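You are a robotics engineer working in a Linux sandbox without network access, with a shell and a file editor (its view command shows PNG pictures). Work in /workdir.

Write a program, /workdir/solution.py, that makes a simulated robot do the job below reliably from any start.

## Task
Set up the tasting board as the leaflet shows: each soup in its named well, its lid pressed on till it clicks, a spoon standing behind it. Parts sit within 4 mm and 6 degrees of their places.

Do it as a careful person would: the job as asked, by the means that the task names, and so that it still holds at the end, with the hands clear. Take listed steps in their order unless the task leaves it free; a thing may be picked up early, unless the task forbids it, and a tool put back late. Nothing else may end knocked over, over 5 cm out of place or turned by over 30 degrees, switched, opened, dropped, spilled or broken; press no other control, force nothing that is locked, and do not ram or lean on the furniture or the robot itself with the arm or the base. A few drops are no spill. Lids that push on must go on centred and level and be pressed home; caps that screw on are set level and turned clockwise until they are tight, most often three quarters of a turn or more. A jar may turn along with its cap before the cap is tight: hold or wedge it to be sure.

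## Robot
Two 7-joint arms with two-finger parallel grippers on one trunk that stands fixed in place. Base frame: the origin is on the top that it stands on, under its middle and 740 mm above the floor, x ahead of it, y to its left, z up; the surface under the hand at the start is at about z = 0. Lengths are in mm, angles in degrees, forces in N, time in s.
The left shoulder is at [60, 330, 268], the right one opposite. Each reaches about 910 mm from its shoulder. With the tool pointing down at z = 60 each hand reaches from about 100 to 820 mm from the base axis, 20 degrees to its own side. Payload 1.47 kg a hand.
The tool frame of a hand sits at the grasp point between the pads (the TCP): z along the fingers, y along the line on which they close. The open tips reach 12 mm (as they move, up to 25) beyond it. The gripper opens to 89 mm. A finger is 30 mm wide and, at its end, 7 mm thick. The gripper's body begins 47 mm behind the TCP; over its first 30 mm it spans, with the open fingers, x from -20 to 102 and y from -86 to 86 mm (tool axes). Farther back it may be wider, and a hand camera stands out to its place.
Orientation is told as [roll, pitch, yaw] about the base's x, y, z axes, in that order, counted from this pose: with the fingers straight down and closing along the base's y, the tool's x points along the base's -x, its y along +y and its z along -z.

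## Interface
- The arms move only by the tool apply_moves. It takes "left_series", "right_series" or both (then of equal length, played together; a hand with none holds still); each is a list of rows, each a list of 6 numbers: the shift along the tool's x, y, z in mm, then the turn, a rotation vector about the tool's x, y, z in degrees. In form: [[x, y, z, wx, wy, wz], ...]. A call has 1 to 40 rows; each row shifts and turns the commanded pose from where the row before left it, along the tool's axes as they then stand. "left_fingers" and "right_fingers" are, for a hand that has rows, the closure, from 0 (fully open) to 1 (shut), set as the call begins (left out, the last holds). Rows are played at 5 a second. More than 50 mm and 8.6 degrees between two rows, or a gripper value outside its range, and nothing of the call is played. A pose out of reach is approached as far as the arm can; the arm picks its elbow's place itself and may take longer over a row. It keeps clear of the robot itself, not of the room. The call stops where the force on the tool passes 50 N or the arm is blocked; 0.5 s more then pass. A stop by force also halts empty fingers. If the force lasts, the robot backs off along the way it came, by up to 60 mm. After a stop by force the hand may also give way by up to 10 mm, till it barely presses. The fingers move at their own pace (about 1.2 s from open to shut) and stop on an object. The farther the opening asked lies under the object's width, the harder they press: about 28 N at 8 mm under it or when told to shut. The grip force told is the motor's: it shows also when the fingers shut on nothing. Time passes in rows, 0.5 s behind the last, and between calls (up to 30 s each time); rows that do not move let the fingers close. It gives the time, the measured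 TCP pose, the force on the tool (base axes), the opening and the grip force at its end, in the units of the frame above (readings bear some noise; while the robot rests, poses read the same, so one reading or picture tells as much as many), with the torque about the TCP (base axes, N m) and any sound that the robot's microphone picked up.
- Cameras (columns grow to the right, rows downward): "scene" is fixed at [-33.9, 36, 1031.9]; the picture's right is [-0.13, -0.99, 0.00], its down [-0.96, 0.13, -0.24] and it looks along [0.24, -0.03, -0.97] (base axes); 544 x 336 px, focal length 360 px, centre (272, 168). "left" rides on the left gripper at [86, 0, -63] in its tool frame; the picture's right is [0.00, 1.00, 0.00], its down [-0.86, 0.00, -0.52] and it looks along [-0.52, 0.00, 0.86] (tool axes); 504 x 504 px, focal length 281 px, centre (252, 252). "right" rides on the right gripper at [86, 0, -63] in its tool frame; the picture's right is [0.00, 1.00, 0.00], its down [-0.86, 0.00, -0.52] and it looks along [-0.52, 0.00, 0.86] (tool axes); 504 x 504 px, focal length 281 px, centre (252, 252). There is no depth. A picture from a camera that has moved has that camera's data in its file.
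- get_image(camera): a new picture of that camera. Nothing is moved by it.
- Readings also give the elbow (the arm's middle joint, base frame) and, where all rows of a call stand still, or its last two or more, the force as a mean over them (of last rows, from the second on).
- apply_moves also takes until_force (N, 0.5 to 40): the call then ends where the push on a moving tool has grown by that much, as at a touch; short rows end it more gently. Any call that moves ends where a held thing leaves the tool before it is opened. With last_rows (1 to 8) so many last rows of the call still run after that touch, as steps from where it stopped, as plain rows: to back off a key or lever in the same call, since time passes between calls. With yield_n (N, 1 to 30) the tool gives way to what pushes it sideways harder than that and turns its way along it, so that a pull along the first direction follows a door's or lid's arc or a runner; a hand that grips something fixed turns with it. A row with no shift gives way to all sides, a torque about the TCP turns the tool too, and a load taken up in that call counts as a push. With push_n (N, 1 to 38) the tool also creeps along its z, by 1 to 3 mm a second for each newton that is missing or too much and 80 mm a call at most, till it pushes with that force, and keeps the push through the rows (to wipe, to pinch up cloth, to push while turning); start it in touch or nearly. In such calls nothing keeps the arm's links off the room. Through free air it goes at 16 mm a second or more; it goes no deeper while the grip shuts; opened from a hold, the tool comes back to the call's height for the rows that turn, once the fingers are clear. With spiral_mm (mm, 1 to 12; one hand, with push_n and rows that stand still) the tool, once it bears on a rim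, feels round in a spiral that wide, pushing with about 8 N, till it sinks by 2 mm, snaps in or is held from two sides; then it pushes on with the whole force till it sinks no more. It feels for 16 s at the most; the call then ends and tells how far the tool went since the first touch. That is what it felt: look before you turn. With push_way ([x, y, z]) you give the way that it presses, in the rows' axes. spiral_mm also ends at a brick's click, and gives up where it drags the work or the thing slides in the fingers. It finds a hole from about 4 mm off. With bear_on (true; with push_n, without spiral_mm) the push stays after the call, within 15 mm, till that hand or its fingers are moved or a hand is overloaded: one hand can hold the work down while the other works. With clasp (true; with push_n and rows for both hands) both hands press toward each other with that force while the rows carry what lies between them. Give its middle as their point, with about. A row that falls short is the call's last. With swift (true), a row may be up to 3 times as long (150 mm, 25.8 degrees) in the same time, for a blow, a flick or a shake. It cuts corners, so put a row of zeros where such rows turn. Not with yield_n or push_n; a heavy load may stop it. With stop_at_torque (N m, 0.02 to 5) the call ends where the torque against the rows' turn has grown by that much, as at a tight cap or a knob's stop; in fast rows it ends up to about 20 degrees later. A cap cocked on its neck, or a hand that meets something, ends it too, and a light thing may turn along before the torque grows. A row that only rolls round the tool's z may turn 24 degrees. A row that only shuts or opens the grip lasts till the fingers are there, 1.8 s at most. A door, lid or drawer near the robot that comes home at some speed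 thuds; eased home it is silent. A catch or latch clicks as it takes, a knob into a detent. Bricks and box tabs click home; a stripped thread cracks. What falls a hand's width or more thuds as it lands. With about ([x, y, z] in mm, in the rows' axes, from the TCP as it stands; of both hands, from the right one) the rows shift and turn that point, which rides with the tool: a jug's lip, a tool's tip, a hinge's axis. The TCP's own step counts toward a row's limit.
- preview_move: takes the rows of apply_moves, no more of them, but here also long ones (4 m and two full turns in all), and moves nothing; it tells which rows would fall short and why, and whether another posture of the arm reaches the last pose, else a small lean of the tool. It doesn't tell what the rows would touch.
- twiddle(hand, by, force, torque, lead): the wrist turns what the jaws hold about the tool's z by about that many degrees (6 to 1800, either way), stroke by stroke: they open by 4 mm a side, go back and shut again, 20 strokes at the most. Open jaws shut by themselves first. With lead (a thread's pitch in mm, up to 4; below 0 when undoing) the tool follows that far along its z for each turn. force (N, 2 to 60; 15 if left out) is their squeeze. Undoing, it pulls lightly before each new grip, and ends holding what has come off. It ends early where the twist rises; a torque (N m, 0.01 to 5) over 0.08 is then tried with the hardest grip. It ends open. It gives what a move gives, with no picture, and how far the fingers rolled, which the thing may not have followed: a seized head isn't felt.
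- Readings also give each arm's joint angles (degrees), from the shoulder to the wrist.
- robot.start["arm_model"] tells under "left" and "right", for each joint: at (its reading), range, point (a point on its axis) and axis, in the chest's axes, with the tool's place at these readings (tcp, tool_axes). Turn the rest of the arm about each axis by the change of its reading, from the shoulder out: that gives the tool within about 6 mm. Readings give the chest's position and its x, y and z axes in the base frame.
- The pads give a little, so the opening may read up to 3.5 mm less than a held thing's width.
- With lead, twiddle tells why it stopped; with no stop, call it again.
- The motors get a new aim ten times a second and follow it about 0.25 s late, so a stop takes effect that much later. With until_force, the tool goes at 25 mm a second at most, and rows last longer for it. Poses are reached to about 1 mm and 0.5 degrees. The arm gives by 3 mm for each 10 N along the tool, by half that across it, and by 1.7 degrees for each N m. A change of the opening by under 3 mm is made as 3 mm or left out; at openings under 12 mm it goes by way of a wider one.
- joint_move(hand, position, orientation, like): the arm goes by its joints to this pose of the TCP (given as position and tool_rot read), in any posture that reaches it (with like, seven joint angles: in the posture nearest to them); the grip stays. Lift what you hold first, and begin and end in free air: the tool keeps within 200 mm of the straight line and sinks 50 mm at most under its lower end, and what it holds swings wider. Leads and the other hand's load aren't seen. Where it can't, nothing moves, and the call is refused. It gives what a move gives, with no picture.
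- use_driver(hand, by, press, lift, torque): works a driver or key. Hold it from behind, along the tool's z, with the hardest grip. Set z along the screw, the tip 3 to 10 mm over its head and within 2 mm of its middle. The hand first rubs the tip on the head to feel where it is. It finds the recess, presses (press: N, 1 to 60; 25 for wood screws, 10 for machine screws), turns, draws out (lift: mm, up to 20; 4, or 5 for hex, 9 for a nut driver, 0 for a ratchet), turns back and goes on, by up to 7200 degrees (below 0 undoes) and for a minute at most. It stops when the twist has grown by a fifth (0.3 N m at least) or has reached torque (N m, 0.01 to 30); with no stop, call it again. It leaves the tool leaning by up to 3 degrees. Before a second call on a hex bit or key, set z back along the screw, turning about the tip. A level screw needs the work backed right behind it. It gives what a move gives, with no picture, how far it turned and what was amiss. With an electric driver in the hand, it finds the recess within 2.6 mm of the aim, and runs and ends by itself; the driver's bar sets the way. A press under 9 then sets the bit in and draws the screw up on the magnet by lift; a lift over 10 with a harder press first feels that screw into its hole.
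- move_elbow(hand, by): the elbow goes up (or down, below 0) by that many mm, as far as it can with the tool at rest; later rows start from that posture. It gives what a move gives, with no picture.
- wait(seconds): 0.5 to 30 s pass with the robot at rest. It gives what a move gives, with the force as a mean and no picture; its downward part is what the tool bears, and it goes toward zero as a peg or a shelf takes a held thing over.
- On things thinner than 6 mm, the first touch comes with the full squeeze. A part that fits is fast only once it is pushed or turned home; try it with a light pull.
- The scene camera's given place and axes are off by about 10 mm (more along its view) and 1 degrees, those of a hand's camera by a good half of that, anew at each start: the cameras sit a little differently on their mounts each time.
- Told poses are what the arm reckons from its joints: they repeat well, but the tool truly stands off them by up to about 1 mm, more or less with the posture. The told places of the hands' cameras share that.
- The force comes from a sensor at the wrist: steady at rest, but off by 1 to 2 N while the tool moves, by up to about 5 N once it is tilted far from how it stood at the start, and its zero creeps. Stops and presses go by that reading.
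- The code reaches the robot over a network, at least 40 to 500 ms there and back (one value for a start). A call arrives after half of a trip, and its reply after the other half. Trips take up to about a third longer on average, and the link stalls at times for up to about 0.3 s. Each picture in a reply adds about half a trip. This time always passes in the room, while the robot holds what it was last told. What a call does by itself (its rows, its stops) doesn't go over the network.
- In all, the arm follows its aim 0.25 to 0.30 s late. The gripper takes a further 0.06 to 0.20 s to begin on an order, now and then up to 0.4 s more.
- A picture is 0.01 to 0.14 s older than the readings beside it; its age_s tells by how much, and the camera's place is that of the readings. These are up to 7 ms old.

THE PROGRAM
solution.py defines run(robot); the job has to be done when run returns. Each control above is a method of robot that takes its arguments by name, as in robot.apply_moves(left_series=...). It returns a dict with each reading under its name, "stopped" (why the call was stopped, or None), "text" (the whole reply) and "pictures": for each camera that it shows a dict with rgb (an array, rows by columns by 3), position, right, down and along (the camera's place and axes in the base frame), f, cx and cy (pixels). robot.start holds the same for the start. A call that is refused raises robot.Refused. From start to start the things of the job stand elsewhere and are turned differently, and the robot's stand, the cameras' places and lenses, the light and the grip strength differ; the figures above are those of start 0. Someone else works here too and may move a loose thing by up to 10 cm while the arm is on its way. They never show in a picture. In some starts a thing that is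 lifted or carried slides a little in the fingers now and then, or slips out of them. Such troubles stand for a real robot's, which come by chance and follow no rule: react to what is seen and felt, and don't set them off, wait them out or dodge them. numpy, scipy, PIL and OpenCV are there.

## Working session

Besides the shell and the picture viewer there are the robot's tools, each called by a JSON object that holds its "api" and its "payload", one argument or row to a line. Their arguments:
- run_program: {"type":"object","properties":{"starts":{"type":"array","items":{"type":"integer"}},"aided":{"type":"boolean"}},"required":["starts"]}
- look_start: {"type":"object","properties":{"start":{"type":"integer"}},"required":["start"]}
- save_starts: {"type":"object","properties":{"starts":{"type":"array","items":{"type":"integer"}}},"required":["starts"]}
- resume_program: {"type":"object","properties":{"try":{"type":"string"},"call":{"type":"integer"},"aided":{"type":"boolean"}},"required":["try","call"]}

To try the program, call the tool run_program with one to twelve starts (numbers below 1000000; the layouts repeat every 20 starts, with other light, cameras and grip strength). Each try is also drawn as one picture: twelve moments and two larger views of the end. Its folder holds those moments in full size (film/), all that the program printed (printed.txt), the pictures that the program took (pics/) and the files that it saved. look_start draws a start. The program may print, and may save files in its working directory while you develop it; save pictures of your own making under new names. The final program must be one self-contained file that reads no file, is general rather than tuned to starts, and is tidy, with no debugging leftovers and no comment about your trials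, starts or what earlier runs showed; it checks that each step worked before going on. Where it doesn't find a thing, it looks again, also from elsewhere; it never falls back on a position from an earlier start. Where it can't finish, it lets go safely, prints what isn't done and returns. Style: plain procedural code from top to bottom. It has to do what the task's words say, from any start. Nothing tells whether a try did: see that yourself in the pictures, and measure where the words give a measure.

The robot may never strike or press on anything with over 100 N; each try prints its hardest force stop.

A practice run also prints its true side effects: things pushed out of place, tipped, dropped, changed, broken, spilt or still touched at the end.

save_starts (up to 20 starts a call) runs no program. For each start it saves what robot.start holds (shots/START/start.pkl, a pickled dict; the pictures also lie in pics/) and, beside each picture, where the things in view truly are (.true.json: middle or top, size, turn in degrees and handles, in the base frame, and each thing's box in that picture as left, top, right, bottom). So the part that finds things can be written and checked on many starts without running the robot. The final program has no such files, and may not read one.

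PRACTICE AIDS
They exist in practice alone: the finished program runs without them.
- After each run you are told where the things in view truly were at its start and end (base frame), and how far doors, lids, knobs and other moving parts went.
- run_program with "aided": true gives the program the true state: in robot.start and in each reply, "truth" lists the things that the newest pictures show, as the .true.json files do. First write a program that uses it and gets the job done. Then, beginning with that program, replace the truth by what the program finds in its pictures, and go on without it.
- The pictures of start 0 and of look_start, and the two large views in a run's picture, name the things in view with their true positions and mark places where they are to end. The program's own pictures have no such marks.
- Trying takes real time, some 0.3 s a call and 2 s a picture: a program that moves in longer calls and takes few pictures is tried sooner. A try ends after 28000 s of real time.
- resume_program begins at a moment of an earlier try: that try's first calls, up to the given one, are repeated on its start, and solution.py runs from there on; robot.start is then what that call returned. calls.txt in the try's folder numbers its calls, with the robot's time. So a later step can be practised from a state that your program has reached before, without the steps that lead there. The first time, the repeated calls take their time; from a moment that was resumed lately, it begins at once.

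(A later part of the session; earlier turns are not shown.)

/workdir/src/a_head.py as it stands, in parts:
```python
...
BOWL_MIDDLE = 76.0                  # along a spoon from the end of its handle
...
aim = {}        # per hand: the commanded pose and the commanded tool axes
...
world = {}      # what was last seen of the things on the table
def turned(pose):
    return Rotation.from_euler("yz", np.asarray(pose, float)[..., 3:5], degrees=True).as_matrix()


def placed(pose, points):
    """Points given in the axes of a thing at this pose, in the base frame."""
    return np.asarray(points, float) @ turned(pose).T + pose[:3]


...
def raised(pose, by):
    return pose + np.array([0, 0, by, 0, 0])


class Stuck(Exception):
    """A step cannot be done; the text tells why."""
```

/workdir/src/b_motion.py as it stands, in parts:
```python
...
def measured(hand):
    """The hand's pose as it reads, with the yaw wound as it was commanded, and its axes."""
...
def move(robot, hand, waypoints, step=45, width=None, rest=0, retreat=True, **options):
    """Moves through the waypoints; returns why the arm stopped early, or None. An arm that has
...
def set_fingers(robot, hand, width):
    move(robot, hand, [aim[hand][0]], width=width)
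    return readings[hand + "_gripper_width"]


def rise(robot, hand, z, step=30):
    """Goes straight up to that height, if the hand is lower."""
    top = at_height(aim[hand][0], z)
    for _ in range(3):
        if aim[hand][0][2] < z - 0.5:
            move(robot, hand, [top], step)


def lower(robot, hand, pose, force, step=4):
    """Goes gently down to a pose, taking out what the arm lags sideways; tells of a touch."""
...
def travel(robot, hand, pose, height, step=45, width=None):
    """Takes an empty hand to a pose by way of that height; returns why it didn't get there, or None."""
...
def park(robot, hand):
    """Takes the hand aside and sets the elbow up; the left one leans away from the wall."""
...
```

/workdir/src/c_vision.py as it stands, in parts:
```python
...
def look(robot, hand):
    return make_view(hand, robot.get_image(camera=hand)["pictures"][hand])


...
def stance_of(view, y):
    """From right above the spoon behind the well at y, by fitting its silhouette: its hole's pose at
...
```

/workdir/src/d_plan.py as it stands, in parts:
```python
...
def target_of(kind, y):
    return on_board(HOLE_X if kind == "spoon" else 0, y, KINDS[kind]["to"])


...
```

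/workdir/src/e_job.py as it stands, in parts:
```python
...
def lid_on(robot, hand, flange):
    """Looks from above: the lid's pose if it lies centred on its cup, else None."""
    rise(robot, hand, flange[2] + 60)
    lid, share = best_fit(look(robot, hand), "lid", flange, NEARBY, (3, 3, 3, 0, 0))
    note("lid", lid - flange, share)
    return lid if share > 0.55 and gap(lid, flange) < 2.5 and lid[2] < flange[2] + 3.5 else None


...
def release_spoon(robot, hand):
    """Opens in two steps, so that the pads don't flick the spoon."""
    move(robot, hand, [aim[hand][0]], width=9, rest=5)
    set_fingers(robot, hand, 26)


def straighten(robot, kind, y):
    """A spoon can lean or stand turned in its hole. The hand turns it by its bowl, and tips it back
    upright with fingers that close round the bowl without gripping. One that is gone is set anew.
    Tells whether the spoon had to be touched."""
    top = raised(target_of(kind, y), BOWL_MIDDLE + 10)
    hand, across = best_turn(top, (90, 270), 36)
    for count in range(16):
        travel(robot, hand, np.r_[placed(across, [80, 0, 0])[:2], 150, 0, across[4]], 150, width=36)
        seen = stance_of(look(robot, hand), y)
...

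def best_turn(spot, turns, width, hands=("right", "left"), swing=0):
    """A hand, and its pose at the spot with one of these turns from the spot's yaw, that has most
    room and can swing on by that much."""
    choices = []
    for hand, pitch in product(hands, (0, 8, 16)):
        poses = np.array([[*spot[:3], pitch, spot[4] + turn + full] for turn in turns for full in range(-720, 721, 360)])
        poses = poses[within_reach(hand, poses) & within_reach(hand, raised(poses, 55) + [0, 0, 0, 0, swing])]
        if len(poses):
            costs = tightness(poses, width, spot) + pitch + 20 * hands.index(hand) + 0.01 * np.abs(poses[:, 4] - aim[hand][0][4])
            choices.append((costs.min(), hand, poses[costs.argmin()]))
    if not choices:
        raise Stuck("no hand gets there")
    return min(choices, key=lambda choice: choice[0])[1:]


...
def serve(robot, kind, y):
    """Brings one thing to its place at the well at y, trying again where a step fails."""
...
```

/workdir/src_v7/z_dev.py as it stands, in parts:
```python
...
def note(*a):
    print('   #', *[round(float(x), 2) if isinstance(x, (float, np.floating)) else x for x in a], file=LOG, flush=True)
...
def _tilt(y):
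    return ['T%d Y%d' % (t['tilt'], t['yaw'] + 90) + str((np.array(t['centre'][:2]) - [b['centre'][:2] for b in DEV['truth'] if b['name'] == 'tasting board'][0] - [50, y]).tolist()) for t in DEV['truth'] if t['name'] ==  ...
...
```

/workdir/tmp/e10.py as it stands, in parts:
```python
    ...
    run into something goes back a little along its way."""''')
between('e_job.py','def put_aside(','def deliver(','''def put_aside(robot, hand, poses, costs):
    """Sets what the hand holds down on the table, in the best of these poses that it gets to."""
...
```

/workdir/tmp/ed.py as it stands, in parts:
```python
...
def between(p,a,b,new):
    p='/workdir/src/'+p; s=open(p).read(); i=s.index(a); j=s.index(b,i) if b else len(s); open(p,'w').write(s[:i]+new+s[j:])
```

```bash
cd /workdir && cat src/d_plan.py src/z_dev.py; cat tmp/chk.sh
```

```text
# ---------------------------------------------------------------- choosing grips and ways

def fixtures():
    """The robot's stands, the side wall and the stock at the back, as upright posts (x, y, radius, height)."""
    middle = world["middle"]
    posts = [(*shoulder[:2], 55, 500) for shoulder in SHOULDER.values()] + [(15, 0, 55, 500)]
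    posts += [(x, middle[1] + TABLE_HALF + 100, 100, 500) for x in range(0, 800, 50)]
    return posts + [(middle[0] + TABLE_BACK + 50, middle[1] + y, 50, 120) for y in range(-TABLE_HALF, TABLE_HALF, 40)]


def obstacles():
    """All that stands on the table, as such posts."""
    posts = fixtures()
    posts += [(*placed(world["leaflet"], [x, y, 0])[:2], 12, 1.75 * x + 10)
              for x in range(10, 170, 20) for y in range(-200, 201, 20)]
    posts += [(*on_board(x, y, 0)[:2], 18, BOARD_TOP) for x in (-47, 47) for y in range(-150, 151, 25)]
    posts += [(*cup[:2], 26, cup[2] + 1) for cup in world["cups"].values()]
    posts += [(*lid[:2], 28, lid[2] + 7) for lid in world["lids"]]
    for kind, y in world["done"]:
        posts.append((*target_of(kind, y)[:2], *{"cup": (26, 54), "lid": (28, 63), "spoon": (9, 100)}[kind]))
    if world["block"] is not None:
        posts += [(*in_block(y)[:2], 26, BLOCK_TOP) for y in BLOCK_YS] + [(*in_block(y)[:2], 9, 97) for y in world["spoons"]]
    return np.array(posts, float)


def target_of(kind, y):
    return on_board(HOLE_X if kind == "spoon" else 0, y, KINDS[kind]["to"])


def hand_points(width, back):
    """Points all over the hand, up to that far behind the TCP, in tool axes."""
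    points = np.vstack([list(product(*(np.linspace(low, high, int((high - low) / 28) + 2) for low, high in box.T)))
                        for box in hand_boxes(width)])
    return points[points[:, 2] > -back]


def with_hand(poses, points):
    return np.einsum("nij,pj->npi", tool_axes(poses), points) + poses[:, None, :3]


def tightness(poses, width, spot=None):
    """A cost for how near the hand at each pose comes to all but the thing at the spot."""
    points, posts = with_hand(poses, hand_points(width, 200)), obstacles()
    if spot is not None:
        distances = np.hypot(*(posts[:, :2] - spot[:2]).T)
        posts = posts[(distances > 12) & (distances < 300)]
    least = np.full(len(poses), 30.0)
    for x, y, radius, height in posts:
        beside, over = np.hypot(points[..., 0] - x, points[..., 1] - y) - radius, points[..., 2] - height
        least = np.minimum(least, np.maximum(beside, over).min(axis=1))
    return 0.1 * (30 - least) ** 2


def folding(hand, poses):
    """A cost for how tightly the arm folds on its way down to each pose."""
    span = np.minimum(arm_span(hand, poses), arm_span(hand, raised(poses, 55)))
    return 2 * np.maximum(165 - span, 0) if hand == "left" else 0.5 * np.maximum(150 - span, 0)


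def mistrust(poses):
    """A cost for poses like those in which a grip has failed."""
    return sum(25 * (np.abs(poses - missed) < [20, 20, 20, 3, 14]).all(axis=1) for missed in world["missed"])


def grip_poses(kind, spot, pitch, yaws):
    """Poses of the hand with a thing at that spot between its fingers."""
    poses = np.array([[*spot[:2], spot[2] + KINDS[kind]["above"], pitch, yaw] for yaw in yaws])
    if kind == "lid":
        poses[:, 2] += 14 * abs(np.sin(np.radians(pitch))) - 24 * (1 - np.cos(np.radians(pitch)))
        poses[:, :3] -= 14 * tool_axes(poses)[..., 2] * [1, 1, 0]
    return poses


def ranked_grips(kind, spots, target):
    """Ways to take one of the things at these spots to the target, the best first: the hand, the
    spot, and the hand's poses at both ends. Upright is best; near a shoulder the hand has to lean."""
    grips, usual = [], "left" if kind == "cup" else "right"
    pitches = {"cup": (0, -8, -16, -24, -32, 12), "lid": (0, -6, -12, -18), "spoon": (0, 10, 20, -10)}[kind]
    turns = np.arange(-360, 361, 180.0) + 90 if kind == "spoon" else np.arange(-360, 361, 15.0)
    for pitch, hand, spot in product(pitches, SIDE, spots):
        picks, puts = (grip_poses(kind, end, pitch, turns + (kind == "spoon") * end[4]) for end in (spot, target))
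        picks = picks[within_reach(hand, picks) & within_reach(hand, raised(picks, 70))]
        puts = puts[within_reach(hand, puts) & within_reach(hand, raised(puts, 60))
                    & (within_reach(hand, puts * [1, 1, 1, 0, 1]) | (kind != "lid"))]
        if not len(picks) or not len(puts):
            continue
        pick_costs, put_costs = (tightness(poses, KINDS[kind]["open"], end) + 0.02 * np.abs(winding(hand, poses) - 140)
                                 for poses, end in ((picks, spot), (puts, target)))
        pick_costs += folding(hand, picks) + mistrust(picks)
        swing = puts[None, :, 4] - picks[:, None, 4]
        costs = abs(pitch) + 20 * (hand != usual) + pick_costs[:, None] + put_costs + 0.03 * np.abs(swing)
        if kind == "spoon":
            costs[np.cos(np.radians(swing - target[4] + spot[4])) < 0] = np.inf
        grips += [(row.min(), hand, spot, pick, puts[row.argmin()]) for pick, row in zip(picks, costs) if row.min() < np.inf]
    return [grip[1:] for grip in sorted(grips, key=lambda grip: grip[0])]


def choose_grip(robot, kind, spots, target):
    """The best grip that the arm can really get to and carry through."""
    grips = ranked_grips(kind, spots, target)
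    for count, allowed in ((8, EASY), (40, EASY), (100, CRAMPED)):
        for hand, spot, pick, put in grips[:count]:
            park(robot, OTHER[hand])
            way = way_between(aim[hand][0], raised(pick, 55), 150) + [pick] + way_between(pick, put, 120)
            if can_follow(robot, hand, way, allowed):
                return hand, spot, pick, put
        for hand in SIDE:
            park(robot, hand)
    raise Stuck(f"no hand can take the {kind} to its place")


def low_ways(hand, kind, held, end):
    """Ways for the held thing to the end pose, the best first. They keep it low and over bare
    table, where a fall does least harm, and pass over other things only if need be."""
    start, size, posts = aim[hand][0], KINDS[kind], obstacles()
    underside = held + [0, 0, -size["depth"]] @ tool_axes(end)
    points = np.vstack([underside, hand_points(size["width"], 50)])
    margins, headroom = np.vstack([[size["radius"] + 10, SLIDE_ROOM]] + [[13, 9]] * (len(points) - 1)).T[..., None]
    low, high = np.minimum(start, end)[:2] - 100, np.maximum(start, end)[:2] + 101
    posts = posts[(posts[:, 3] < 200) & (posts[:, :2] > low - 140).all(axis=1) & (posts[:, :2] < high + 140).all(axis=1)]
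    ways = []
    for via in product(np.arange(low[0], high[0], 45), np.arange(low[1], high[1], 45)):
        first, second = gap(start, via), gap(via, end)
        corners = np.array([start, np.r_[via, 0, start[3:] + (end - start)[3:] * first / (first + second)], end])
        marks = np.linspace(0, first + second, int(max((first + second) / 16, abs(end[4] - start[4]) / 7)) + 2)
        poses = np.array([np.interp(marks, [0, first, first + second], part) for part in corners.T]).T * [1, 1, 0, 1, 1]
        spread = with_hand(poses, points)
        near = np.hypot(spread[..., :1] - posts[:, 0], spread[..., 1:2] - posts[:, 1]) < posts[:, 2] + margins
        floor = CARRY_HEIGHT - spread[:, 0, 2]
        needs = np.clip(np.where(near, posts[:, 3] + headroom - spread[..., 2:], 0).max(axis=(1, 2)), floor, floor + 100)
        poses[:, 2] = (needs - 1.5 * np.maximum(np.abs(marks - marks[:, None]) - 20, 0)).max(axis=1)
        if within_reach(hand, poses[2:-2]).all():
            risk = 1 + (poses[:, 2] - floor) / 10 + 3 * over_board(spread[:, 0], 30)
            ways.append((risk.mean() * (first + second), np.vstack([poses, end])))
    return [way for _, way in sorted(ways, key=lambda way: way[0])]


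def roomiest(robot, hand, poses, costs, width, spot=None):
    """Of these poses, the one that the arm can come down to with most room at least cost, or None."""
    usable = np.flatnonzero(within_reach(hand, poses) & within_reach(hand, raised(poses, 60)))
    costs = costs + folding(hand, poses) + mistrust(poses)
    usable = usable[np.argsort(costs[usable])[:200]]
    usable = usable[np.argsort(costs[usable] + tightness(poses[usable], width, spot))]
    for count, allowed in TRIALS:
        for pose in poses[usable[:count]]:
            if can_follow(robot, hand, way_between(aim[hand][0], pose, 170), allowed):
                return pose
    return None


def free_places(hand, pitch):
    """Poses at that pitch with the hand down on the bare table in front, and what each costs."""
    spots = np.array([(x, world["middle"][1] + y, 0, pitch, 0) for x in range(170, 460, 35) for y in range(-420, 421, 40)], float)
    spots[:, 2] -= with_hand(spots[:1], hand_points(0, 200))[..., 2].min()
    posts = obstacles()
    room = (np.linalg.norm(spots[:, None, :2] - posts[:, :2], axis=2) - posts[:, 2]).min(axis=1) * ~over_board(spots)
    best = np.argsort(-room)[:max(10, (room > 60).sum())]
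    poses = np.array([np.r_[spot[:4], bearing(hand, spot) + SIDE[hand] * turn] for spot in spots[best] for turn in range(60, 301, 30)])
    way, out = (np.linalg.norm(poses[:, :2] - place[:2], axis=1) for place in (aim[hand][0], SHOULDER[hand]))
    costs = 0.05 * way + 0.3 * np.maximum(300 - out, 0) + 0.05 * np.abs(winding(hand, poses) - 180)
    return poses, costs + np.repeat(np.maximum(100 - room[best], 0), 9)


def nearer_hand(spot):
    return "left" if spot[1] > 0 else "right"


def fallen_grips(kind, thing, target):
    """Ways to take a fallen thing across its axis, the best first: the hand, its pose, the pitch
    at which it would then hold the thing upright, and whether it could go straight on to the target.
    Near the ground the pads take the thing with a corner."""
    grips, width = [], 2 * KINDS[kind]["radius"]
    turns = np.array([(0, 0, 0, pitch, thing[4] + turn) for pitch in range(-30, 71, 10) for turn in range(-540, 541, 10)])
    turns = turns[np.abs(tool_axes(turns)[..., 1] @ turned(thing)[:, 2]) < (0.1 if kind == "spoon" else 0.27)]
    axes = tool_axes(turns)
    up = turned(thing)[:, 2] @ axes
    upright = np.degrees(np.arctan2(up[:, 0], -up[:, 2]))
    corner = np.einsum("nij,nj->ni", axes, np.outer(np.sign(turns[:, 3]), [-15, 0, 0]) + [0, 0, 15])
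    points = np.vstack([hand_points(width, 200), hand_points(width + 16, 200)])
    for rank, along in enumerate(FALLEN_GRIPS[kind]):
        poses = np.c_[placed(thing, [0, 0, along]) - (points[:, 2].max() - 15) * axes[..., 2], turns[:, 3:]]
        part = clearance(with_hand(poses, points[points[:, 2] > 0]), 1).min(axis=1) / corner[:, 2]
        poses[:, :3] -= np.clip(part, 0.3, 0.85 if kind == "spoon" else 0.6)[:, None] * corner
        costs = 0.5 * tightness(poses, width + 16, thing) + 0.2 * np.abs(poses[:, 3]) + 60 * np.abs(up[:, 1]) + 5 * rank
        costs += 20 * np.clip(-1.5 - clearance(with_hand(poses, points), 1).min(axis=1), 0, 10) + mistrust(poses)
        if kind != "spoon":
            costs += 0.2 * np.abs(upright) + 2 * np.abs(upright - np.clip(upright, *PUT_PITCHES[kind]))
        for hand in SIDE:
            usable = within_reach(hand, poses) & within_reach(hand, raised(poses, 90))
            extra = 0.03 * np.abs(winding(hand, poses) - 180) + 0.02 * gap(thing, SHOULDER[hand]) + folding(hand, poses)
            direct = (kind == "spoon" and rank == 0 and hand == nearer_hand(target)) & (np.abs(upright) < 33)
            grips += [(costs[n] + extra[n] - 60 * direct[n], hand, poses[n], upright[n], direct[n]) for n in np.flatnonzero(usable)]
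    return [grip[1:] for grip in sorted(grips, key=lambda grip: grip[0])]


def choose_fallen_grip(robot, kind, thing, target):
    """The best grip on a fallen thing that the arm can really get to."""
    grips = fallen_grips(kind, thing, target)
    for count, allowed in TRIALS[1:]:
        for hand, pick, upright, direct in grips[:count]:
            park(robot, OTHER[hand])
            if can_follow(robot, hand, way_between(aim[hand][0], raised(pick, 70), 150) + [pick], allowed):
                return hand, pick, upright, direct
        for hand in SIDE:
            park(robot, hand)
    raise Stuck(f"no hand can get at the fallen {kind}")




# ---- development wrapper
import pickle, time, traceback
np.set_printoptions(precision=1, suppress=True, linewidth=200)
LOG = open('log.txt', 'w')
DEV = {'n': 0, 'pic': 0, 'el': -999, 'truth': []}
def note(*a):
    print('   #', *[round(float(x), 2) if isinstance(x, (float, np.floating)) else x for x in a], file=LOG, flush=True)
def _near(r, h):
    p = readings[h + '_position']
    T = [t for t in r.get('truth') or [] if gap(t['centre'], p) < 30 and 'board' not in t['name'] and 'block' not in t['name']]
    return ' | '.join(f"{t['name'].split()[0] if 'soup' in t['name'] else t['name'].split()[1]} d{(np.array(t['centre']) - p).round(1).tolist()} z{t['foot_top_z']} yaw{t['yaw']} tilt{t['tilt']}" for t in T)
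def _tilt(y):
    return ['T%d Y%d' % (t['tilt'], t['yaw'] + 90) + str((np.array(t['centre'][:2]) - [b['centre'][:2] for b in DEV['truth'] if b['name'] == 'tasting board'][0] - [50, y]).tolist()) for t in DEV['truth'] if t['name'] == 'tasting spoon' and gap(t['centre'], target_of('spoon', y)) < 20]
def _true(kind, p):
    T = [t for t in DEV['truth'] if {'cup': 'soup', 'lid': 'lid', 'spoon': 'tasting spoon'}[kind] in t['name']]
    return [(np.array(t['centre']) - p[:3], t['tilt']) for t in sorted(T, key=lambda t: gap(t['centre'], p))[:1]]
def _load(robot):
    import json
    cfg = min(json.load(open('/workdir/tmp/resume.json')), key=lambda c: abs(c['t'] - robot.start['t']))
    DEV['cfg'] = cfg; note(cfg, robot.start['t'])
    d = pickle.load(open(cfg['pkl'], 'rb')); world.update(d['world']); world.setdefault('faults', {}); mount.update(d['mount']); white.update(d['white'])
    readings.update(pickle.load(open('/workdir/shots/0/start.pkl', 'rb'))); readings.update(robot.start)
    for hand in SIDE: aim[hand] = measured(hand)
class Proxy:
    def __init__(s, robot): s.r = robot; s.start = robot.start; s.Refused = robot.Refused
    def __getattr__(s, name):
        def call(**k):
            if DEV['n'] > 900: raise SystemError('too many calls')
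            r = getattr(s.r, name)(**k); DEV['n'] += 1
            h = k.get('hand') or k.get('camera') or ('left' if 'left_series' in k else 'right')
            if name == 'get_image':
                DEV['pic'] += 1; DEV['truth'] = r.get('truth') or []
                pickle.dump({'pic': r['pictures'][h], 'r': {a: b for a, b in readings.items() if a not in ('pictures', 'arm_model', 'truth')}, 'truth': r.get('truth'), 'mount': dict(mount), 'white': dict(white), 'world': world, 'tag': DEV.get('tag')}, open(f"{h[0]}{DEV['n']:03d}.pkl", 'wb'))
                print(DEV['n'], h[0], 'PIC', _near(r, h), file=LOG, flush=True)
            elif name == 'preview_move':
                if 'fall short' in r['text']: print(DEV['n'], h[0], 'PREVIEW', r['text'][:150], file=LOG, flush=True)
            elif h + '_position' in r:
                DEV['el'] = max(DEV['el'], r['left_elbow'][1] - world['middle'][1])
                extra = [l[:170] for l in r['text'].split('\n') if not l.startswith(('left_', 'right_', 'chest', 't:', 'left joints', 'right joints', 'stops so', 'head'))]
                extra = ['TOUCH' if 'as much as was asked' in l else l for l in extra]
                print(DEV['n'], h[0], name[:5], {a: (round(b, 2) if isinstance(b, float) else b) for a, b in k.items() if 'series' not in a and a not in ('hand', 'position', 'orientation', 'like')} or '', r[h + '_position'], r[h + '_tool_rot'], 'F', r[h + '_ft_force'], 'w', r[h + '_gripper_width'], 'q', [round(a) for a in r[h + '_joint angles']], 't', r['t'], extra or '', file=LOG, flush=True)
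            return r
        return call
def _trace(name, tag=False):
    f = globals()[name]
    def g(*a, **k):
        args = [x for x in a if isinstance(x, (str, int))]
        if tag: DEV['tag'] = (name, *args); print('==', name, *args, file=LOG, flush=True)
        t0 = time.process_time(); r = f(*a, **k)
        if not tag: note(name, *args, '->', r, 'cpu', time.process_time() - t0)
        return r
    globals()[name] = g
for _n in ('serve', 'survey', 'meet_board', 'leave_cup', 'press_lid', 'set_spoon', 'fetch', 'deliver', 'straighten', 'put_aside', 'hunt', 'lift_fallen'): _trace(_n, True)
for _n in ('choose_grip', 'sight'): _trace(_n)
_run = run
def run(robot):
    try: _run(Proxy(robot))
    except Exception: traceback.print_exc(file=LOG); print(traceback.format_exc()[-400:])
    note('mount', mount, 'elbow-by', DEV['el'], world)
    print('elbow', round(DEV['el']), 'done', len(world['done']), world['faults'])
#!/bin/sh
# chk.sh runprefix : recoveries and final spoon stances
for d in /workdir/runs/$1*; do
  echo "-- $(basename $d): $(grep -E '^== (hunt|lift_fallen|put_aside)|STUCK|BOARD|passed its|leant|-> None' $d/log.txt | sed 's/.*passed its.*/FORCE/; s/.*leant on something, up to \([0-9]*\).*/LEANT\1/; s/== //; s/ *# sight \([a-z]*\).*/unseen-\1/; s/ *# BOARD.*/BOARD/' | cut -c1-70 | uniq -c | sed 's/^ *1 //; s/^ *//' | tr '\n' ';' | cut -c1-600)"
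  echo "     stances $(grep -c '# stance' $d/log.txt): $(grep '# stance' $d/log.txt | tail -4 | sed "s/.*\['//; s/'\]//" | tr '\n' ' ')"
done
```

```bash
cd /workdir && ls runs | grep ^049; grep -n "press_lid" runs/049_start62/log.txt | head; awk '/== press_lid/{c++} c>=1' runs/049_start62/log.txt | grep -n -B14 -A8 "hunt" | head -60 | cut -c1-260
```

```text
049_start52
049_start55
049_start56
049_start57
049_start58
049_start59
049_start60
049_start61
049_start62
049_start63
165:== press_lid right
200:== press_lid right
235:== press_lid right
272:== press_lid right
318:== press_lid right
381:== press_lid right
116-201 r apply {'until_force': 4} [368.8, -77.7, 85.0] [0.1, -0.1, -104.9] F [-0.4, 0.4, 0.1] w 44.3 q [-12, 1, 51, 143, -2, 37, -34] t 301.8 
117-202 r apply {'until_force': 4} [369.9, -77.7, 82.1] [0.1, -0.1, -104.9] F [-0.2, 0.1, 0.8] w 44.3 q [-12, 2, 51, 142, -3, 36, -34] t 303.0 ['TOUCH']
118-   # touch [ 0.7  0.1 25.4 -0.1  0.1]
119-203 r apply {'push_n': 12} [369.8, -77.7, 79.9] [-0.1, 0.2, -104.9] F [-0.6, 0.7, 5.3] w 49.3 q [-12, 2, 51, 143, -3, 36, -34] t 305.4 
120-204 r apply {'push_n': 20} [370.4, -76.5, 79.2] [-0.6, 0.1, -104.7] F [-4.0, -1.2, 17.2] w 48.7 q [-12, 3, 51, 142, -3, 36, -34] t 307.3 
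121-205 r apply {'push_n': 27} [369.5, -75.3, 77.8] [-1.3, -0.2, -104.7] F [-8.9, -3.8, 29.1] w 48.7 q [-12, 4, 51, 142, -4, 37, -33] t 309.1 
122-206 r apply {'push_n': 33} [369.4, -74.8, 77.2] [-1.3, -0.1, -104.6] F [-9.7, -4.6, 34.2] w 48.7 q [-12, 4, 51, 142, -4, 37, -33] t 310.9 
123-207 r apply {'push_n': 38} [369.5, -74.5, 77.0] [-1.4, -0.2, -104.7] F [-10.9, -5.5, 37.2] w 48.7 q [-12, 5, 51, 141, -4, 37, -33] t 312.8 
124-208 r apply  [369.4, -78.4, 93.6] [-0.1, 0.0, -104.8] F [-0.2, 0.4, -0.3] w 48.7 q [-12, -1, 51, 142, 1, 38, -37] t 314.2 
125-209 r apply  [369.0, -78.4, 116.7] [-0.2, 0.0, -104.8] F [-0.2, -0.1, -0.3] w 48.7 q [-11, -6, 50, 141, 7, 43, -41] t 315.1 
126-210 r PIC black d[0.0, 0.4, -84.7] z[9.0, 54.0] yaw-70.0 tilt0 | lid d[-5.0, 1.4, -16.7] z[81.0, 118.0] yaw104.0 tilt14
127-   # lid [-1.8 -0.9 -3.5  0.   0. ] 0.4
128-211 r apply {'right_fingers': 0.41} [369.4, -78.2, 116.7] [0.3, 0.3, -104.8] F [-0.3, 0.2, -0.1] w 52.1 q [-11, -6, 50, 141, 7, 42, -41] t 317.0 
129-212 r apply  [368.7, -78.9, 180.5] [0.3, 0.3, -104.8] F [-0.3, 0.2, -0.3] w 52.1 q [-8, -15, 46, 136, 13, 55, -47] t 318.7 
130:== hunt lid -120
131-213 r apply {'right_fingers': 0.0} [366.9, 41.8, 220.4] [-0.1, -0.1, -4.8] F [-0.3, 0.3, 0.1] w 88.7 q [6, 4, 46, 115, -4, 62, -122] t 322.7 
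132-214 r PIC 
133-   # BOARD [2.6 0.9 0.  0.  0.2] 0.97
134-215 r apply {'right_fingers': 0.0} [368.6, -78.6, 180.0] [0.1, -0.1, -15.9] F [-0.2, 0.5, 0.0] w 88.7 q [-3, -14, 41, 136, 11, 55, -134] t 324.9 
135-216 r PIC black d[0.4, 0.6, -148.0] z[9.0, 54.0] yaw-70.0 tilt0 | lid d[-5.6, 3.6, -120.0] z[44.0, 77.0] yaw108.0 tilt11
136-217 r apply {'right_fingers': 0.0} [369.1, -77.9, 180.6] [0.0, 0.1, -100.9] F [-0.4, 0.3, 0.1] w 88.7 q [-15, -17, 52, 136, 16, 56, -53] t 328.5 
137-218 r PIC black d[-0.1, -0.1, -148.6] z[9.0, 54.0] yaw-70.0 tilt0 | lid d[-6.1, 2.9, -120.6] z[44.0, 77.0] yaw108.0 tilt11
138-219 r apply {'right_fingers': 0.0} [368.9, -78.3, 180.1] [-0.1, 0.0, 173.8] F [-0.6, 0.3, 0.1] w 88.7 q [-32, -27, 66, 135, 28, 60, 23] t 332.1 
--
159-   # choose_grip lid -> ('right', array([364.6, -75.2,  58.7,  11.5, 156.6]), array([ 364.6,  -75.2,   83.7,    0. , -105. ]), array([ 366.9,  -78.6,   81.6,    0. , -105. ])) cpu 0.25
160-235 r apply {'right_fingers': 0.41} [364.1, -74.4, 138.8] [0.1, 0.0, -105.2] F [-0.7, 0.3, 0.2] w 52.4 q [-26, -15, 65, 139, 18, 49, -49] t 362.2 
161-236 r PIC black d[4.9, -3.6, -106.8] z[9.0, 54.0] yaw-70.0 tilt0 | lid d[-1.1, -0.6, -78.8] z[44.0, 77.0] yaw108.0 tilt11
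162-   # sight lid -120 -> [364.2 -75.7  59.   11.5 156.6] cpu 0.26
163-237 r apply  [363.6, -75.1, 118.7] [0.0, 0.0, -105.1] F [-0.3, 0.5, 0.2] w 52.4 q [-28, -11, 68, 141, 15, 44, -46] t 364.1 
164-238 r PIC black d[5.4, -2.9, -86.7] z[9.0, 54.0] yaw-70.0 tilt0 | lid d[-0.6, 0.1, -58.7] z[44.0, 77.0] yaw108.0 tilt11
165-   # sight lid -120 -> [364.4 -75.6  58.8  11.5 156.6] cpu 0.29
166-239 r apply {'until_force': 4} [364.7, -75.5, 94.3] [0.1, 0.0, -105.1] F [-0.4, 0.2, 0.0] w 52.4 q [-34, -3, 74, 142, 5, 38, -38] t 366.4 
167-240 r apply {'until_force': 4} [365.2, -75.5, 84.7] [0.1, 0.0, -105.1] F [-0.4, 0.3, 0.1] w 52.4 q [-34, 2, 74, 143, -3, 36, -33] t 367.6 
168-241 r apply {'right_fingers': 0.68} [365.1, -75.6, 84.6] [0.1, 0.0, -105.1] F [-0.4, 0.1, 0.2] w 46.8 q [-34, 2, 74, 143, -3, 36, -33] t 369.1 
169-242 r apply {'right_fingers': 0.41} [365.1, -75.6, 84.6] [0.1, 0.0, -105.1] F [-0.2, 0.2, 0.1] w 51.5 q [-34, 2, 74, 143, -3, 36, -33] t 370.1 
170-243 r apply  [364.4, -75.9, 139.9] [0.1, 0.0, -105.1] F [-0.3, 0.2, 0.2] w 51.5 q [-28, -17, 66, 139, 20, 49, -50] t 371.6 
171-244 r apply {'right_fingers': 0.41} [364.4, -75.8, 139.6] [0.0, 0.0, -105.1] F [-0.4, 0.3, 0.1] w 51.5 q [-28, -16, 66, 139, 20, 49, -50] t 372.4 
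172-245 r apply  [364.3, -75.6, 180.7] [0.1, 0.1, -105.1] F [-0.3, 0.3, -0.2] w 51.5 q [-23, -22, 60, 136, 22, 58, -53] t 373.4 
173:== hunt lid -120
174-246 r apply {'right_fingers': 0.0} [367.3, 42.1, 220.5] [-0.1, -0.2, -4.9] F [-0.3, 0.4, 0.2] w 88.7 q [-12, 6, 64, 115, -7, 63, -119] t 377.5 
175-247 r PIC 
176-   # BOARD [2.7 1.3 0.  0.  0.2] 0.97
177-248 r apply {'right_fingers': 0.0} [364.7, -76.3, 180.4] [0.1, -0.1, -15.3] F [-0.1, 0.4, -0.1] w 88.7 q [-14, -17, 51, 136, 16, 56, -138] t 379.5 
178-249 r PIC black d[4.3, -1.7, -148.4] z[9.0, 54.0] yaw-70.0 tilt0 | lid d[-3.7, 3.3, -120.4] z[43.0, 78.0] yaw106.0 tilt12
179-250 r apply {'right_fingers': 0.0} [364.9, -75.2, 180.4] [-0.1, 0.0, -100.2] F [-0.3, 0.6, 0.1] w 88.7 q [-31, -27, 66, 135, 29, 60, -63] t 383.1 
180-251 r PIC black d[4.1, -2.8, -148.4] z[9.0, 54.0] yaw-70.0 tilt0 | lid d[-3.9, 2.2, -120.4] z[43.0, 78.0] yaw106.0 tilt12
181-252 r apply {'right_fingers': 0.0} [365.2, -75.8, 180.4] [0.0, 0.2, 174.5] F [-0.1, 0.4, 0.2] w 88.7 q [-44, -46, 72, 133, 46, 72, 9] t 386.7 
```

```bash
cd /workdir && grep -h "# touch" runs/04[239]*/log.txt | awk '{print}' | sed 's/.*\[//; s/\]//' | awk '{printf "%s ", $3} END {print ""}'; grep -h -A7 "# touch" runs/04[239]*/log.txt | grep push_n | sed 's/.*push_n.: \([0-9]*\).*F \(\[[^]]*\]\) w \([0-9.]*\).*/\3/' | sort -n | uniq -c
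```

```text
25.3 25.4 25.5 25. 24.6 24.2 24.3 24.3 25. 24.7 25.1 25.1 24.6 24.5 24.6 25.1 25.5 25.8 25.3 25.5 25. 24.5 25.3 25.2 24.7 25. 24.8 24.6 24.7 24.6 24.9 24.8 25.1 24.9 25.3 25.4 25.1 25.3 24.9 25. 23.8 23.7 23.8 24.1 24.6 24.6 24.9 25.3 24.9 24.8 25.1 25.1 25.4 24.9 24.9 25.1 25.2 25.2 25.2 25.6 24.7 24.4 25.2 25.1 25.1 25.1 24.8 25. 24.8 25. 24.6 24.1 24.6 24.9 24.6 24.9 25. 25.1 24.4 24.3 24.3 24.6 26. 25.5 25.9 26.1 24.1 25.1 24.8 25. 24.5 24.6 24.9 25.1 24.9 25.4 24.6 24.9 25.1 25.3 24.7 25.2 25.4 25.5 25.3 25.4 25.5 25.1 25. 24.7 24.8 
      1 37.3
      1 38.1
      1 38.4
      1 38.5
      1 38.8
      1 38.9
      2 39.2
      1 39.4
      1 39.5
      3 39.6
      1 39.8
      2 40.0
      1 40.1
      1 40.4
      1 40.7
      2 40.8
      1 40.9
      1 41.2
      6 41.5
      2 41.6
      1 41.7
      2 41.9
      6 42.0
      5 42.2
      1 42.3
      5 42.4
      5 42.5
      2 42.6
      5 42.8
      1 42.9
      2 43.1
      5 43.2
      2 43.3
      2 43.6
      3 43.7
      1 43.9
      1 44.0
      4 44.1
      3 44.3
     13 44.4
     20 44.5
      2 44.6
      2 44.7
     13 44.8
     12 44.9
      5 45.2
      5 45.6
      1 45.9
      1 46.0
      2 46.1
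      5 46.4
      1 47.1
      1 47.2
      1 47.3
      1 47.5
      1 47.7
      2 47.9
      1 48.1
      5 48.7
      1 48.8
      1 49.3
      1 50.5
      1 50.7
      1 51.2
      1 52.1
      1 52.7
      1 53.5
      1 53.9
      1 54.0
```

```bash
cd /workdir && sed -n '255,283p' runs/049_start62/log.txt | cut -c1-250; echo; for f in runs/04[239]*/log.txt; do grep -A3 "# touch" $f | grep push_n | awk -v f=$f '{for(i=1;i<=NF;i++) if($i=="w" && $(i+1)>47) print f, $0}' | cut -c1-230; done
```

```text
   # sight lid -120 -> [ 262.8 -264.1    7.4    0.     0. ] cpu 0.3
183 r apply  [264.1, -263.9, 68.7] [0.0, -5.8, -150.1] F [-0.2, 0.2, 0.1] w 51.5 q [-8, -36, 34, 173, 25, 47, -29] t 279.7 
184 r PIC lid d[-2.1, -0.1, -59.7] z[0.0, 18.0] yaw62.0 tilt0
   # sight lid -120 -> [ 262.8 -264.1    7.3    0.     0. ] cpu 0.22
185 r apply {'until_force': 4} [263.7, -262.7, 43.2] [0.0, -5.9, -150.2] F [-0.1, 0.5, 0.0] w 51.5 q [-10, -28, 38, 174, 27, 38, -28] t 281.9 
186 r apply {'until_force': 4} [263.5, -263.6, 33.4] [0.0, -5.9, -150.1] F [0.1, 0.1, -0.1] w 51.5 q [-11, -25, 39, 174, 27, 35, -28] t 283.2 
187 r apply {'right_fingers': 0.68} [264.9, -262.8, 34.7] [0.0, -5.7, -150.1] F [0.3, 0.6, 3.1] w 36.9 q [-10, -25, 39, 174, 27, 35, -28] t 285.2 
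== deliver right lid -120
189 r apply  [264.4, -263.1, 65.4] [-0.1, -6.1, -150.1] F [-0.2, 0.1, -0.1] w 36.9 q [-9, -34, 35, 173, 26, 46, -29] t 287.3 
190 r apply  [366.1, -77.6, 119.9] [-0.1, -6.1, -105.0] F [-0.4, -0.1, 0.1] w 36.9 q [-12, -2, 53, 136, -3, 50, -32] t 290.9 
191 r PIC black d[1.9, 0.6, -87.9] z[9.0, 54.0] yaw-71.0 tilt0 | lid d[-1.1, -2.4, -24.9] z[85.0, 104.0] yaw107.0 tilt0
   # held lid [-1.9  1.2  2.7] 0.01 0.92
   # mark [2.2 1.7 0.2 0.  0. ] 0.89
192 r apply  [367.6, -73.8, 107.0] [-0.1, -6.1, -105.0] F [0.0, 0.2, 0.2] w 36.9 q [-12, 2, 53, 136, -6, 48, -29] t 292.5 
193 r apply {'until_force': 3} [369.5, -73.5, 88.9] [-0.1, -6.1, -105.0] F [-0.3, 0.3, -0.2] w 36.9 q [-11, 6, 52, 137, -11, 45, -26] t 294.0 
194 r apply {'until_force': 3} [369.3, -73.4, 84.4] [-0.1, -6.1, -105.0] F [-0.3, -0.4, 1.4] w 36.9 q [-10, 7, 52, 137, -12, 44, -25] t 295.3 ['TOUCH']
   # seat [ 0.6  0.2 -1.1 -0.1 -0. ] True
== press_lid right
195 r apply {'right_fingers': 0.5} [369.3, -73.4, 84.3] [-0.1, -6.1, -105.0] F [-0.1, 0.1, 0.3] w 44.3 q [-10, 7, 52, 137, -12, 44, -24] t 296.6 
196 r apply  [368.2, -73.5, 116.3] [0.0, -6.1, -105.0] F [-0.5, 0.0, -0.1] w 44.3 q [-12, 0, 53, 136, -5, 49, -30] t 297.6 
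197 r PIC black d[-0.2, -3.5, -84.3] z[9.0, 54.0] yaw-70.0 tilt0 | lid d[-0.2, -3.5, -58.3] z[49.0, 67.0] yaw106.0 tilt0
   # lid [ 0.  -1.1 -0.1  0.   0. ] 0.9
198 r apply  [368.7, -78.0, 116.2] [0.1, 0.0, -104.9] F [-0.4, 0.1, -0.2] w 44.3 q [-12, -6, 51, 141, 6, 43, -41] t 298.8 
199 r PIC black d[-0.7, 1.0, -84.2] z[9.0, 54.0] yaw-70.0 tilt0 | lid d[-0.7, 1.0, -58.2] z[49.0, 67.0] yaw106.0 tilt0
200 r apply  [369.0, -77.6, 98.5] [0.1, -0.1, -104.8] F [-0.4, 0.2, 0.0] w 44.3 q [-12, -2, 52, 142, 2, 39, -37] t 300.6 
201 r apply {'until_force': 4} [368.8, -77.7, 85.0] [0.1, -0.1, -104.9] F [-0.4, 0.4, 0.1] w 44.3 q [-12, 1, 51, 143, -2, 37, -34] t 301.8 
202 r apply {'until_force': 4} [369.9, -77.7, 82.1] [0.1, -0.1, -104.9] F [-0.2, 0.1, 0.8] w 44.3 q [-12, 2, 51, 142, -3, 36, -34] t 303.0 ['TOUCH']
   # touch [ 0.7  0.1 25.4 -0.1  0.1]
203 r apply {'push_n': 12} [369.8, -77.7, 79.9] [-0.1, 0.2, -104.9] F [-0.6, 0.7, 5.3] w 49.3 q [-12, 2, 51, 143, -3, 36, -34] t 305.4 

runs/042_start35/log.txt 207 r apply {'push_n': 12} [369.0, -177.5, 78.8] [0.1, 0.2, -104.8] F [-1.9, -1.8, 9.1] w 48.7 q [0, -9, 27, 154, 7, 34, -54] t 330.3 ['heard: snap']
runs/042_start38/log.txt 209 r apply {'push_n': 20} [418.5, -127.3, 76.0] [-0.1, 0.2, -105.3] F [-5.6, -3.4, 22.3] w 54.0 q [-4, 5, 33, 140, -4, 36, -42] t 337.6 ['heard: snap']
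runs/042_start39/log.txt 175 r apply {'push_n': 12} [370.2, 2.7, 79.3] [0.2, 0.0, -104.8] F [-1.2, -1.7, 8.2] w 47.2 q [-7, 18, 54, 130, -23, 41, -11] t 292.1 ['heard: snap']
runs/042_start41/log.txt 127 r apply {'push_n': 20} [418.5, 113.7, 79.7] [0.0, 0.0, -105.2] F [-3.7, -4.0, 16.9] w 48.1 q [17, 36, 40, 102, -29, 53, -5] t 196.4 ['heard: snap']
runs/042_start44/log.txt 326 r apply {'push_n': 20} [419.1, -77.7, 78.0] [-0.2, -0.1, -104.6] F [-4.7, -4.9, 17.7] w 47.5 q [-5, 11, 40, 134, -11, 38, -32] t 561.2 ['heard: snap']
runs/043_start45/log.txt 204 r apply {'push_n': 20} [370.1, -77.3, 77.6] [0.0, 0.3, -105.2] F [-3.3, -1.5, 18.9] w 50.7 q [2, 2, 37, 143, -2, 35, -34] t 377.2 ['heard: snap']
runs/043_start47/log.txt 180 r apply {'push_n': 20} [420.6, -45.9, 77.0] [0.0, -0.2, -74.8] F [-4.6, -2.4, 19.7] w 50.5 q [13, 13, 25, 130, -9, 39, -60] t 275.8 ['heard: snap']
runs/043_start48/log.txt 172 r apply {'push_n': 20} [417.9, 54.1, 78.6] [-0.1, 0.1, -90.1] F [-3.4, -5.2, 19.2] w 47.7 q [12, 27, 38, 114, -23, 46, -27] t 287.7 ['heard: snap']
runs/043_start50/log.txt 153 r apply {'push_n': 20} [370.0, 34.6, 77.7] [0.1, -0.1, -90.1] F [-3.9, -7.1, 19.7] w 52.1 q [10, 19, 40, 125, -18, 42, -27] t 252.1 ['heard: snap']
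runs/043_start51/log.txt 123 r apply {'push_n': 20} [419.7, 114.2, 79.1] [0.2, 0.1, -90.1] F [-3.4, -5.3, 19.0] w 47.3 q [15, 38, 42, 102, -31, 53, -19] t 233.1 ['heard: snap']
runs/043_start51/log.txt 148 r apply {'push_n': 20} [420.6, 34.2, 79.0] [0.1, -0.5, -105.0] F [-4.2, -5.9, 17.8] w 47.9 q [0, 29, 49, 116, -30, 48, -9] t 281.5 ['heard: snap']
runs/043_start54/log.txt 206 r apply {'push_n': 20} [420.5, -27.5, 78.2] [-0.1, -0.4, -104.9] F [-5.9, -4.6, 19.3] w 48.8 q [14, 15, 27, 127, -11, 40, -27] t 335.2 ['heard: snap']
runs/049_start52/log.txt 267 r apply {'push_n': 12} [368.3, -26.9, 78.5] [0.3, 0.2, -105.1] F [-0.2, -1.3, 6.9] w 53.9 q [-5, 11, 50, 136, -14, 38, -20] t 418.7 
runs/049_start59/log.txt 176 r apply {'push_n': 12} [367.1, 4.2, 78.1] [0.2, 0.0, -105.0] F [-0.1, -0.7, 8.2] w 51.2 q [-7, 18, 55, 130, -23, 41, -10] t 290.0 ['heard: snap']
runs/049_start60/log.txt 209 r apply {'push_n': 12} [319.3, -127.5, 79.3] [0.1, 0.2, -105.1] F [0.9, 0.3, 4.6] w 53.5 q [12, -12, 28, 157, 10, 34, -44] t 396.7 
runs/049_start61/log.txt 125 r apply {'push_n': 20} [419.1, 116.1, 78.4] [0.2, 0.0, -104.9] F [-3.5, -5.3, 17.5] w 47.9 q [17, 37, 40, 101, -30, 53, -5] t 192.6 ['heard: snap']
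runs/049_start62/log.txt 174 r apply {'push_n': 12} [371.4, 2.9, 79.5] [0.3, 0.2, -74.7] F [0.3, 0.5, 6.3] w 52.7 q [-2, 16, 49, 131, -19, 40, -45] t 264.8 
runs/049_start62/log.txt 203 r apply {'push_n': 12} [369.8, -77.7, 79.9] [-0.1, 0.2, -104.9] F [-0.6, 0.7, 5.3] w 49.3 q [-12, 2, 51, 143, -3, 36, -34] t 305.4 
runs/049_start62/log.txt 204 r apply {'push_n': 20} [370.4, -76.5, 79.2] [-0.6, 0.1, -104.7] F [-4.0, -1.2, 17.2] w 48.7 q [-12, 3, 51, 142, -3, 36, -34] t 307.3 
runs/049_start62/log.txt 205 r apply {'push_n': 27} [369.5, -75.3, 77.8] [-1.3, -0.2, -104.7] F [-8.9, -3.8, 29.1] w 48.7 q [-12, 4, 51, 142, -4, 37, -33] t 309.1 
runs/049_start62/log.txt 284 r apply {'push_n': 12} [372.3, -76.7, 80.7] [0.0, 0.1, -90.3] F [-0.6, -1.2, 7.6] w 47.1 q [-56, -23, 96, 140, 35, 43, -76] t 435.9 
```

```bash
cd /workdir && python3 - <<'EOF'
import sys
sys.path.insert(0,'tmp'); from ed import *
between('e_job.py', 'def straighten(robot, kind, y):', 'def best_turn(', '''def turn_spoon(robot, hand, bowl, twist):
    """Takes a standing spoon by its bowl and turns that twist out of it."""
    swing = -np.clip(twist, -95, 95)
    grip = best_turn(bowl + [0, 0, 0, 0, twist], (90, 270), 36, [hand], swing)[1]
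    if travel(robot, hand, raised(grip, 46), 150, width=36):
        return park(robot, hand)
    lower(robot, hand, grip, 3)
    set_fingers(robot, hand, 0)
    move(robot, hand, [aim[hand][0] + [0, 0, 0, 0, swing]], rest=2)
    release_spoon(robot, hand)


def tip_spoon(robot, hand, bowl, lean, twist):
    """Tips a leaning spoon upright with fingers that close round its bowl without gripping."""
    way = np.degrees(np.arctan2(lean[1], lean[0]))
    width = np.hypot(*turned([0, 0, 0, 0, way - twist])[:2, 0] * [5, 19]) + 2
    around = best_turn(raised(bowl, 10), (way + 90, way + 270), width + 26, [hand])[1]
    around[:2] = placed(bowl, [*-0.27 * lean, 0])[:2]
    if travel(robot, hand, raised(around, 36), 150, width=width + 26):
        return park(robot, hand)
    lower(robot, hand, around, 3)
    set_fingers(robot, hand, width + 8)
    move(robot, hand, [aim[hand][0]], width=width, rest=5)
    set_fingers(robot, hand, width + 26)


def straighten(robot, kind, y):
    """A spoon can lean or stand turned in its hole: looks at it from above and corrects it till it
    stands true. One that is gone is set anew. Tells whether the spoon had to be touched."""
    hand, across = best_turn(raised(target_of(kind, y), BOWL_MIDDLE + 10), (90, 270), 36)
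    for count in range(16):
        if travel(robot, hand, np.r_[placed(across, [80, 0, 0])[:2], 150, 0, across[4]], 150, width=36):
            park(robot, hand)
            continue
        seen = stance_of(look(robot, hand), y)
        if seen is None:
            world["done"].remove((kind, y))
            serve(robot, kind, y)
            world["done"].append((kind, y))
            continue
        bowl, lean, twist = seen
        upright = np.hypot(*lean) < 2.9 + 0.1 * count
        note("stance", lean, twist, _tilt(y))
        if upright and abs(twist) < 3.5:
            return count > 0
        if upright or abs((twist + 90) % 180 - 90) > 20:
            turn_spoon(robot, hand, bowl, twist)
        else:
            tip_spoon(robot, hand, bowl, lean, twist)
        rise(robot, hand, 150)
    raise Stuck("it may still lean or stand turned")


''')
sub('e_job.py', '''    aim[hand] = measured(hand)
    return clicked or lid_on(robot, hand, lid) is not None
''', '''    aim[hand] = measured(hand)
    if clicked:
        return True
    set_fingers(robot, hand, 60)
    return lid_on(robot, hand, lid) is not None
''')
EOF
./build.sh; cat > tmp/strip.py <<'EOF'
import re,sys
s=open('/workdir/solution.py').read()
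s=''.join(l for l in s.splitlines(True) if not re.match(r'\s*note\(', l))
open('/workdir/solution.py','w').write(s.rstrip('\n')+'\n')
EOF
cat > build.sh <<'EOF'
#!/bin/sh
cd /workdir
cat src/a_head.py src/b_motion.py src/c_vision.py src/c_stray.py src/d_plan.py src/e_job.py > solution.py
if [ "$1" = final ]; then python3 tmp/strip.py; else cat src/z_dev.py >> solution.py; fi
python3 -m py_compile solution.py && wc -l solution.py
EOF
./build.sh final; python3 -m pyflakes solution.py 2>&1 | head; ./build.sh
```

```text
1567 solution.py
1491 solution.py
python3.13: No module named pyflakes
1567 solution.py
```

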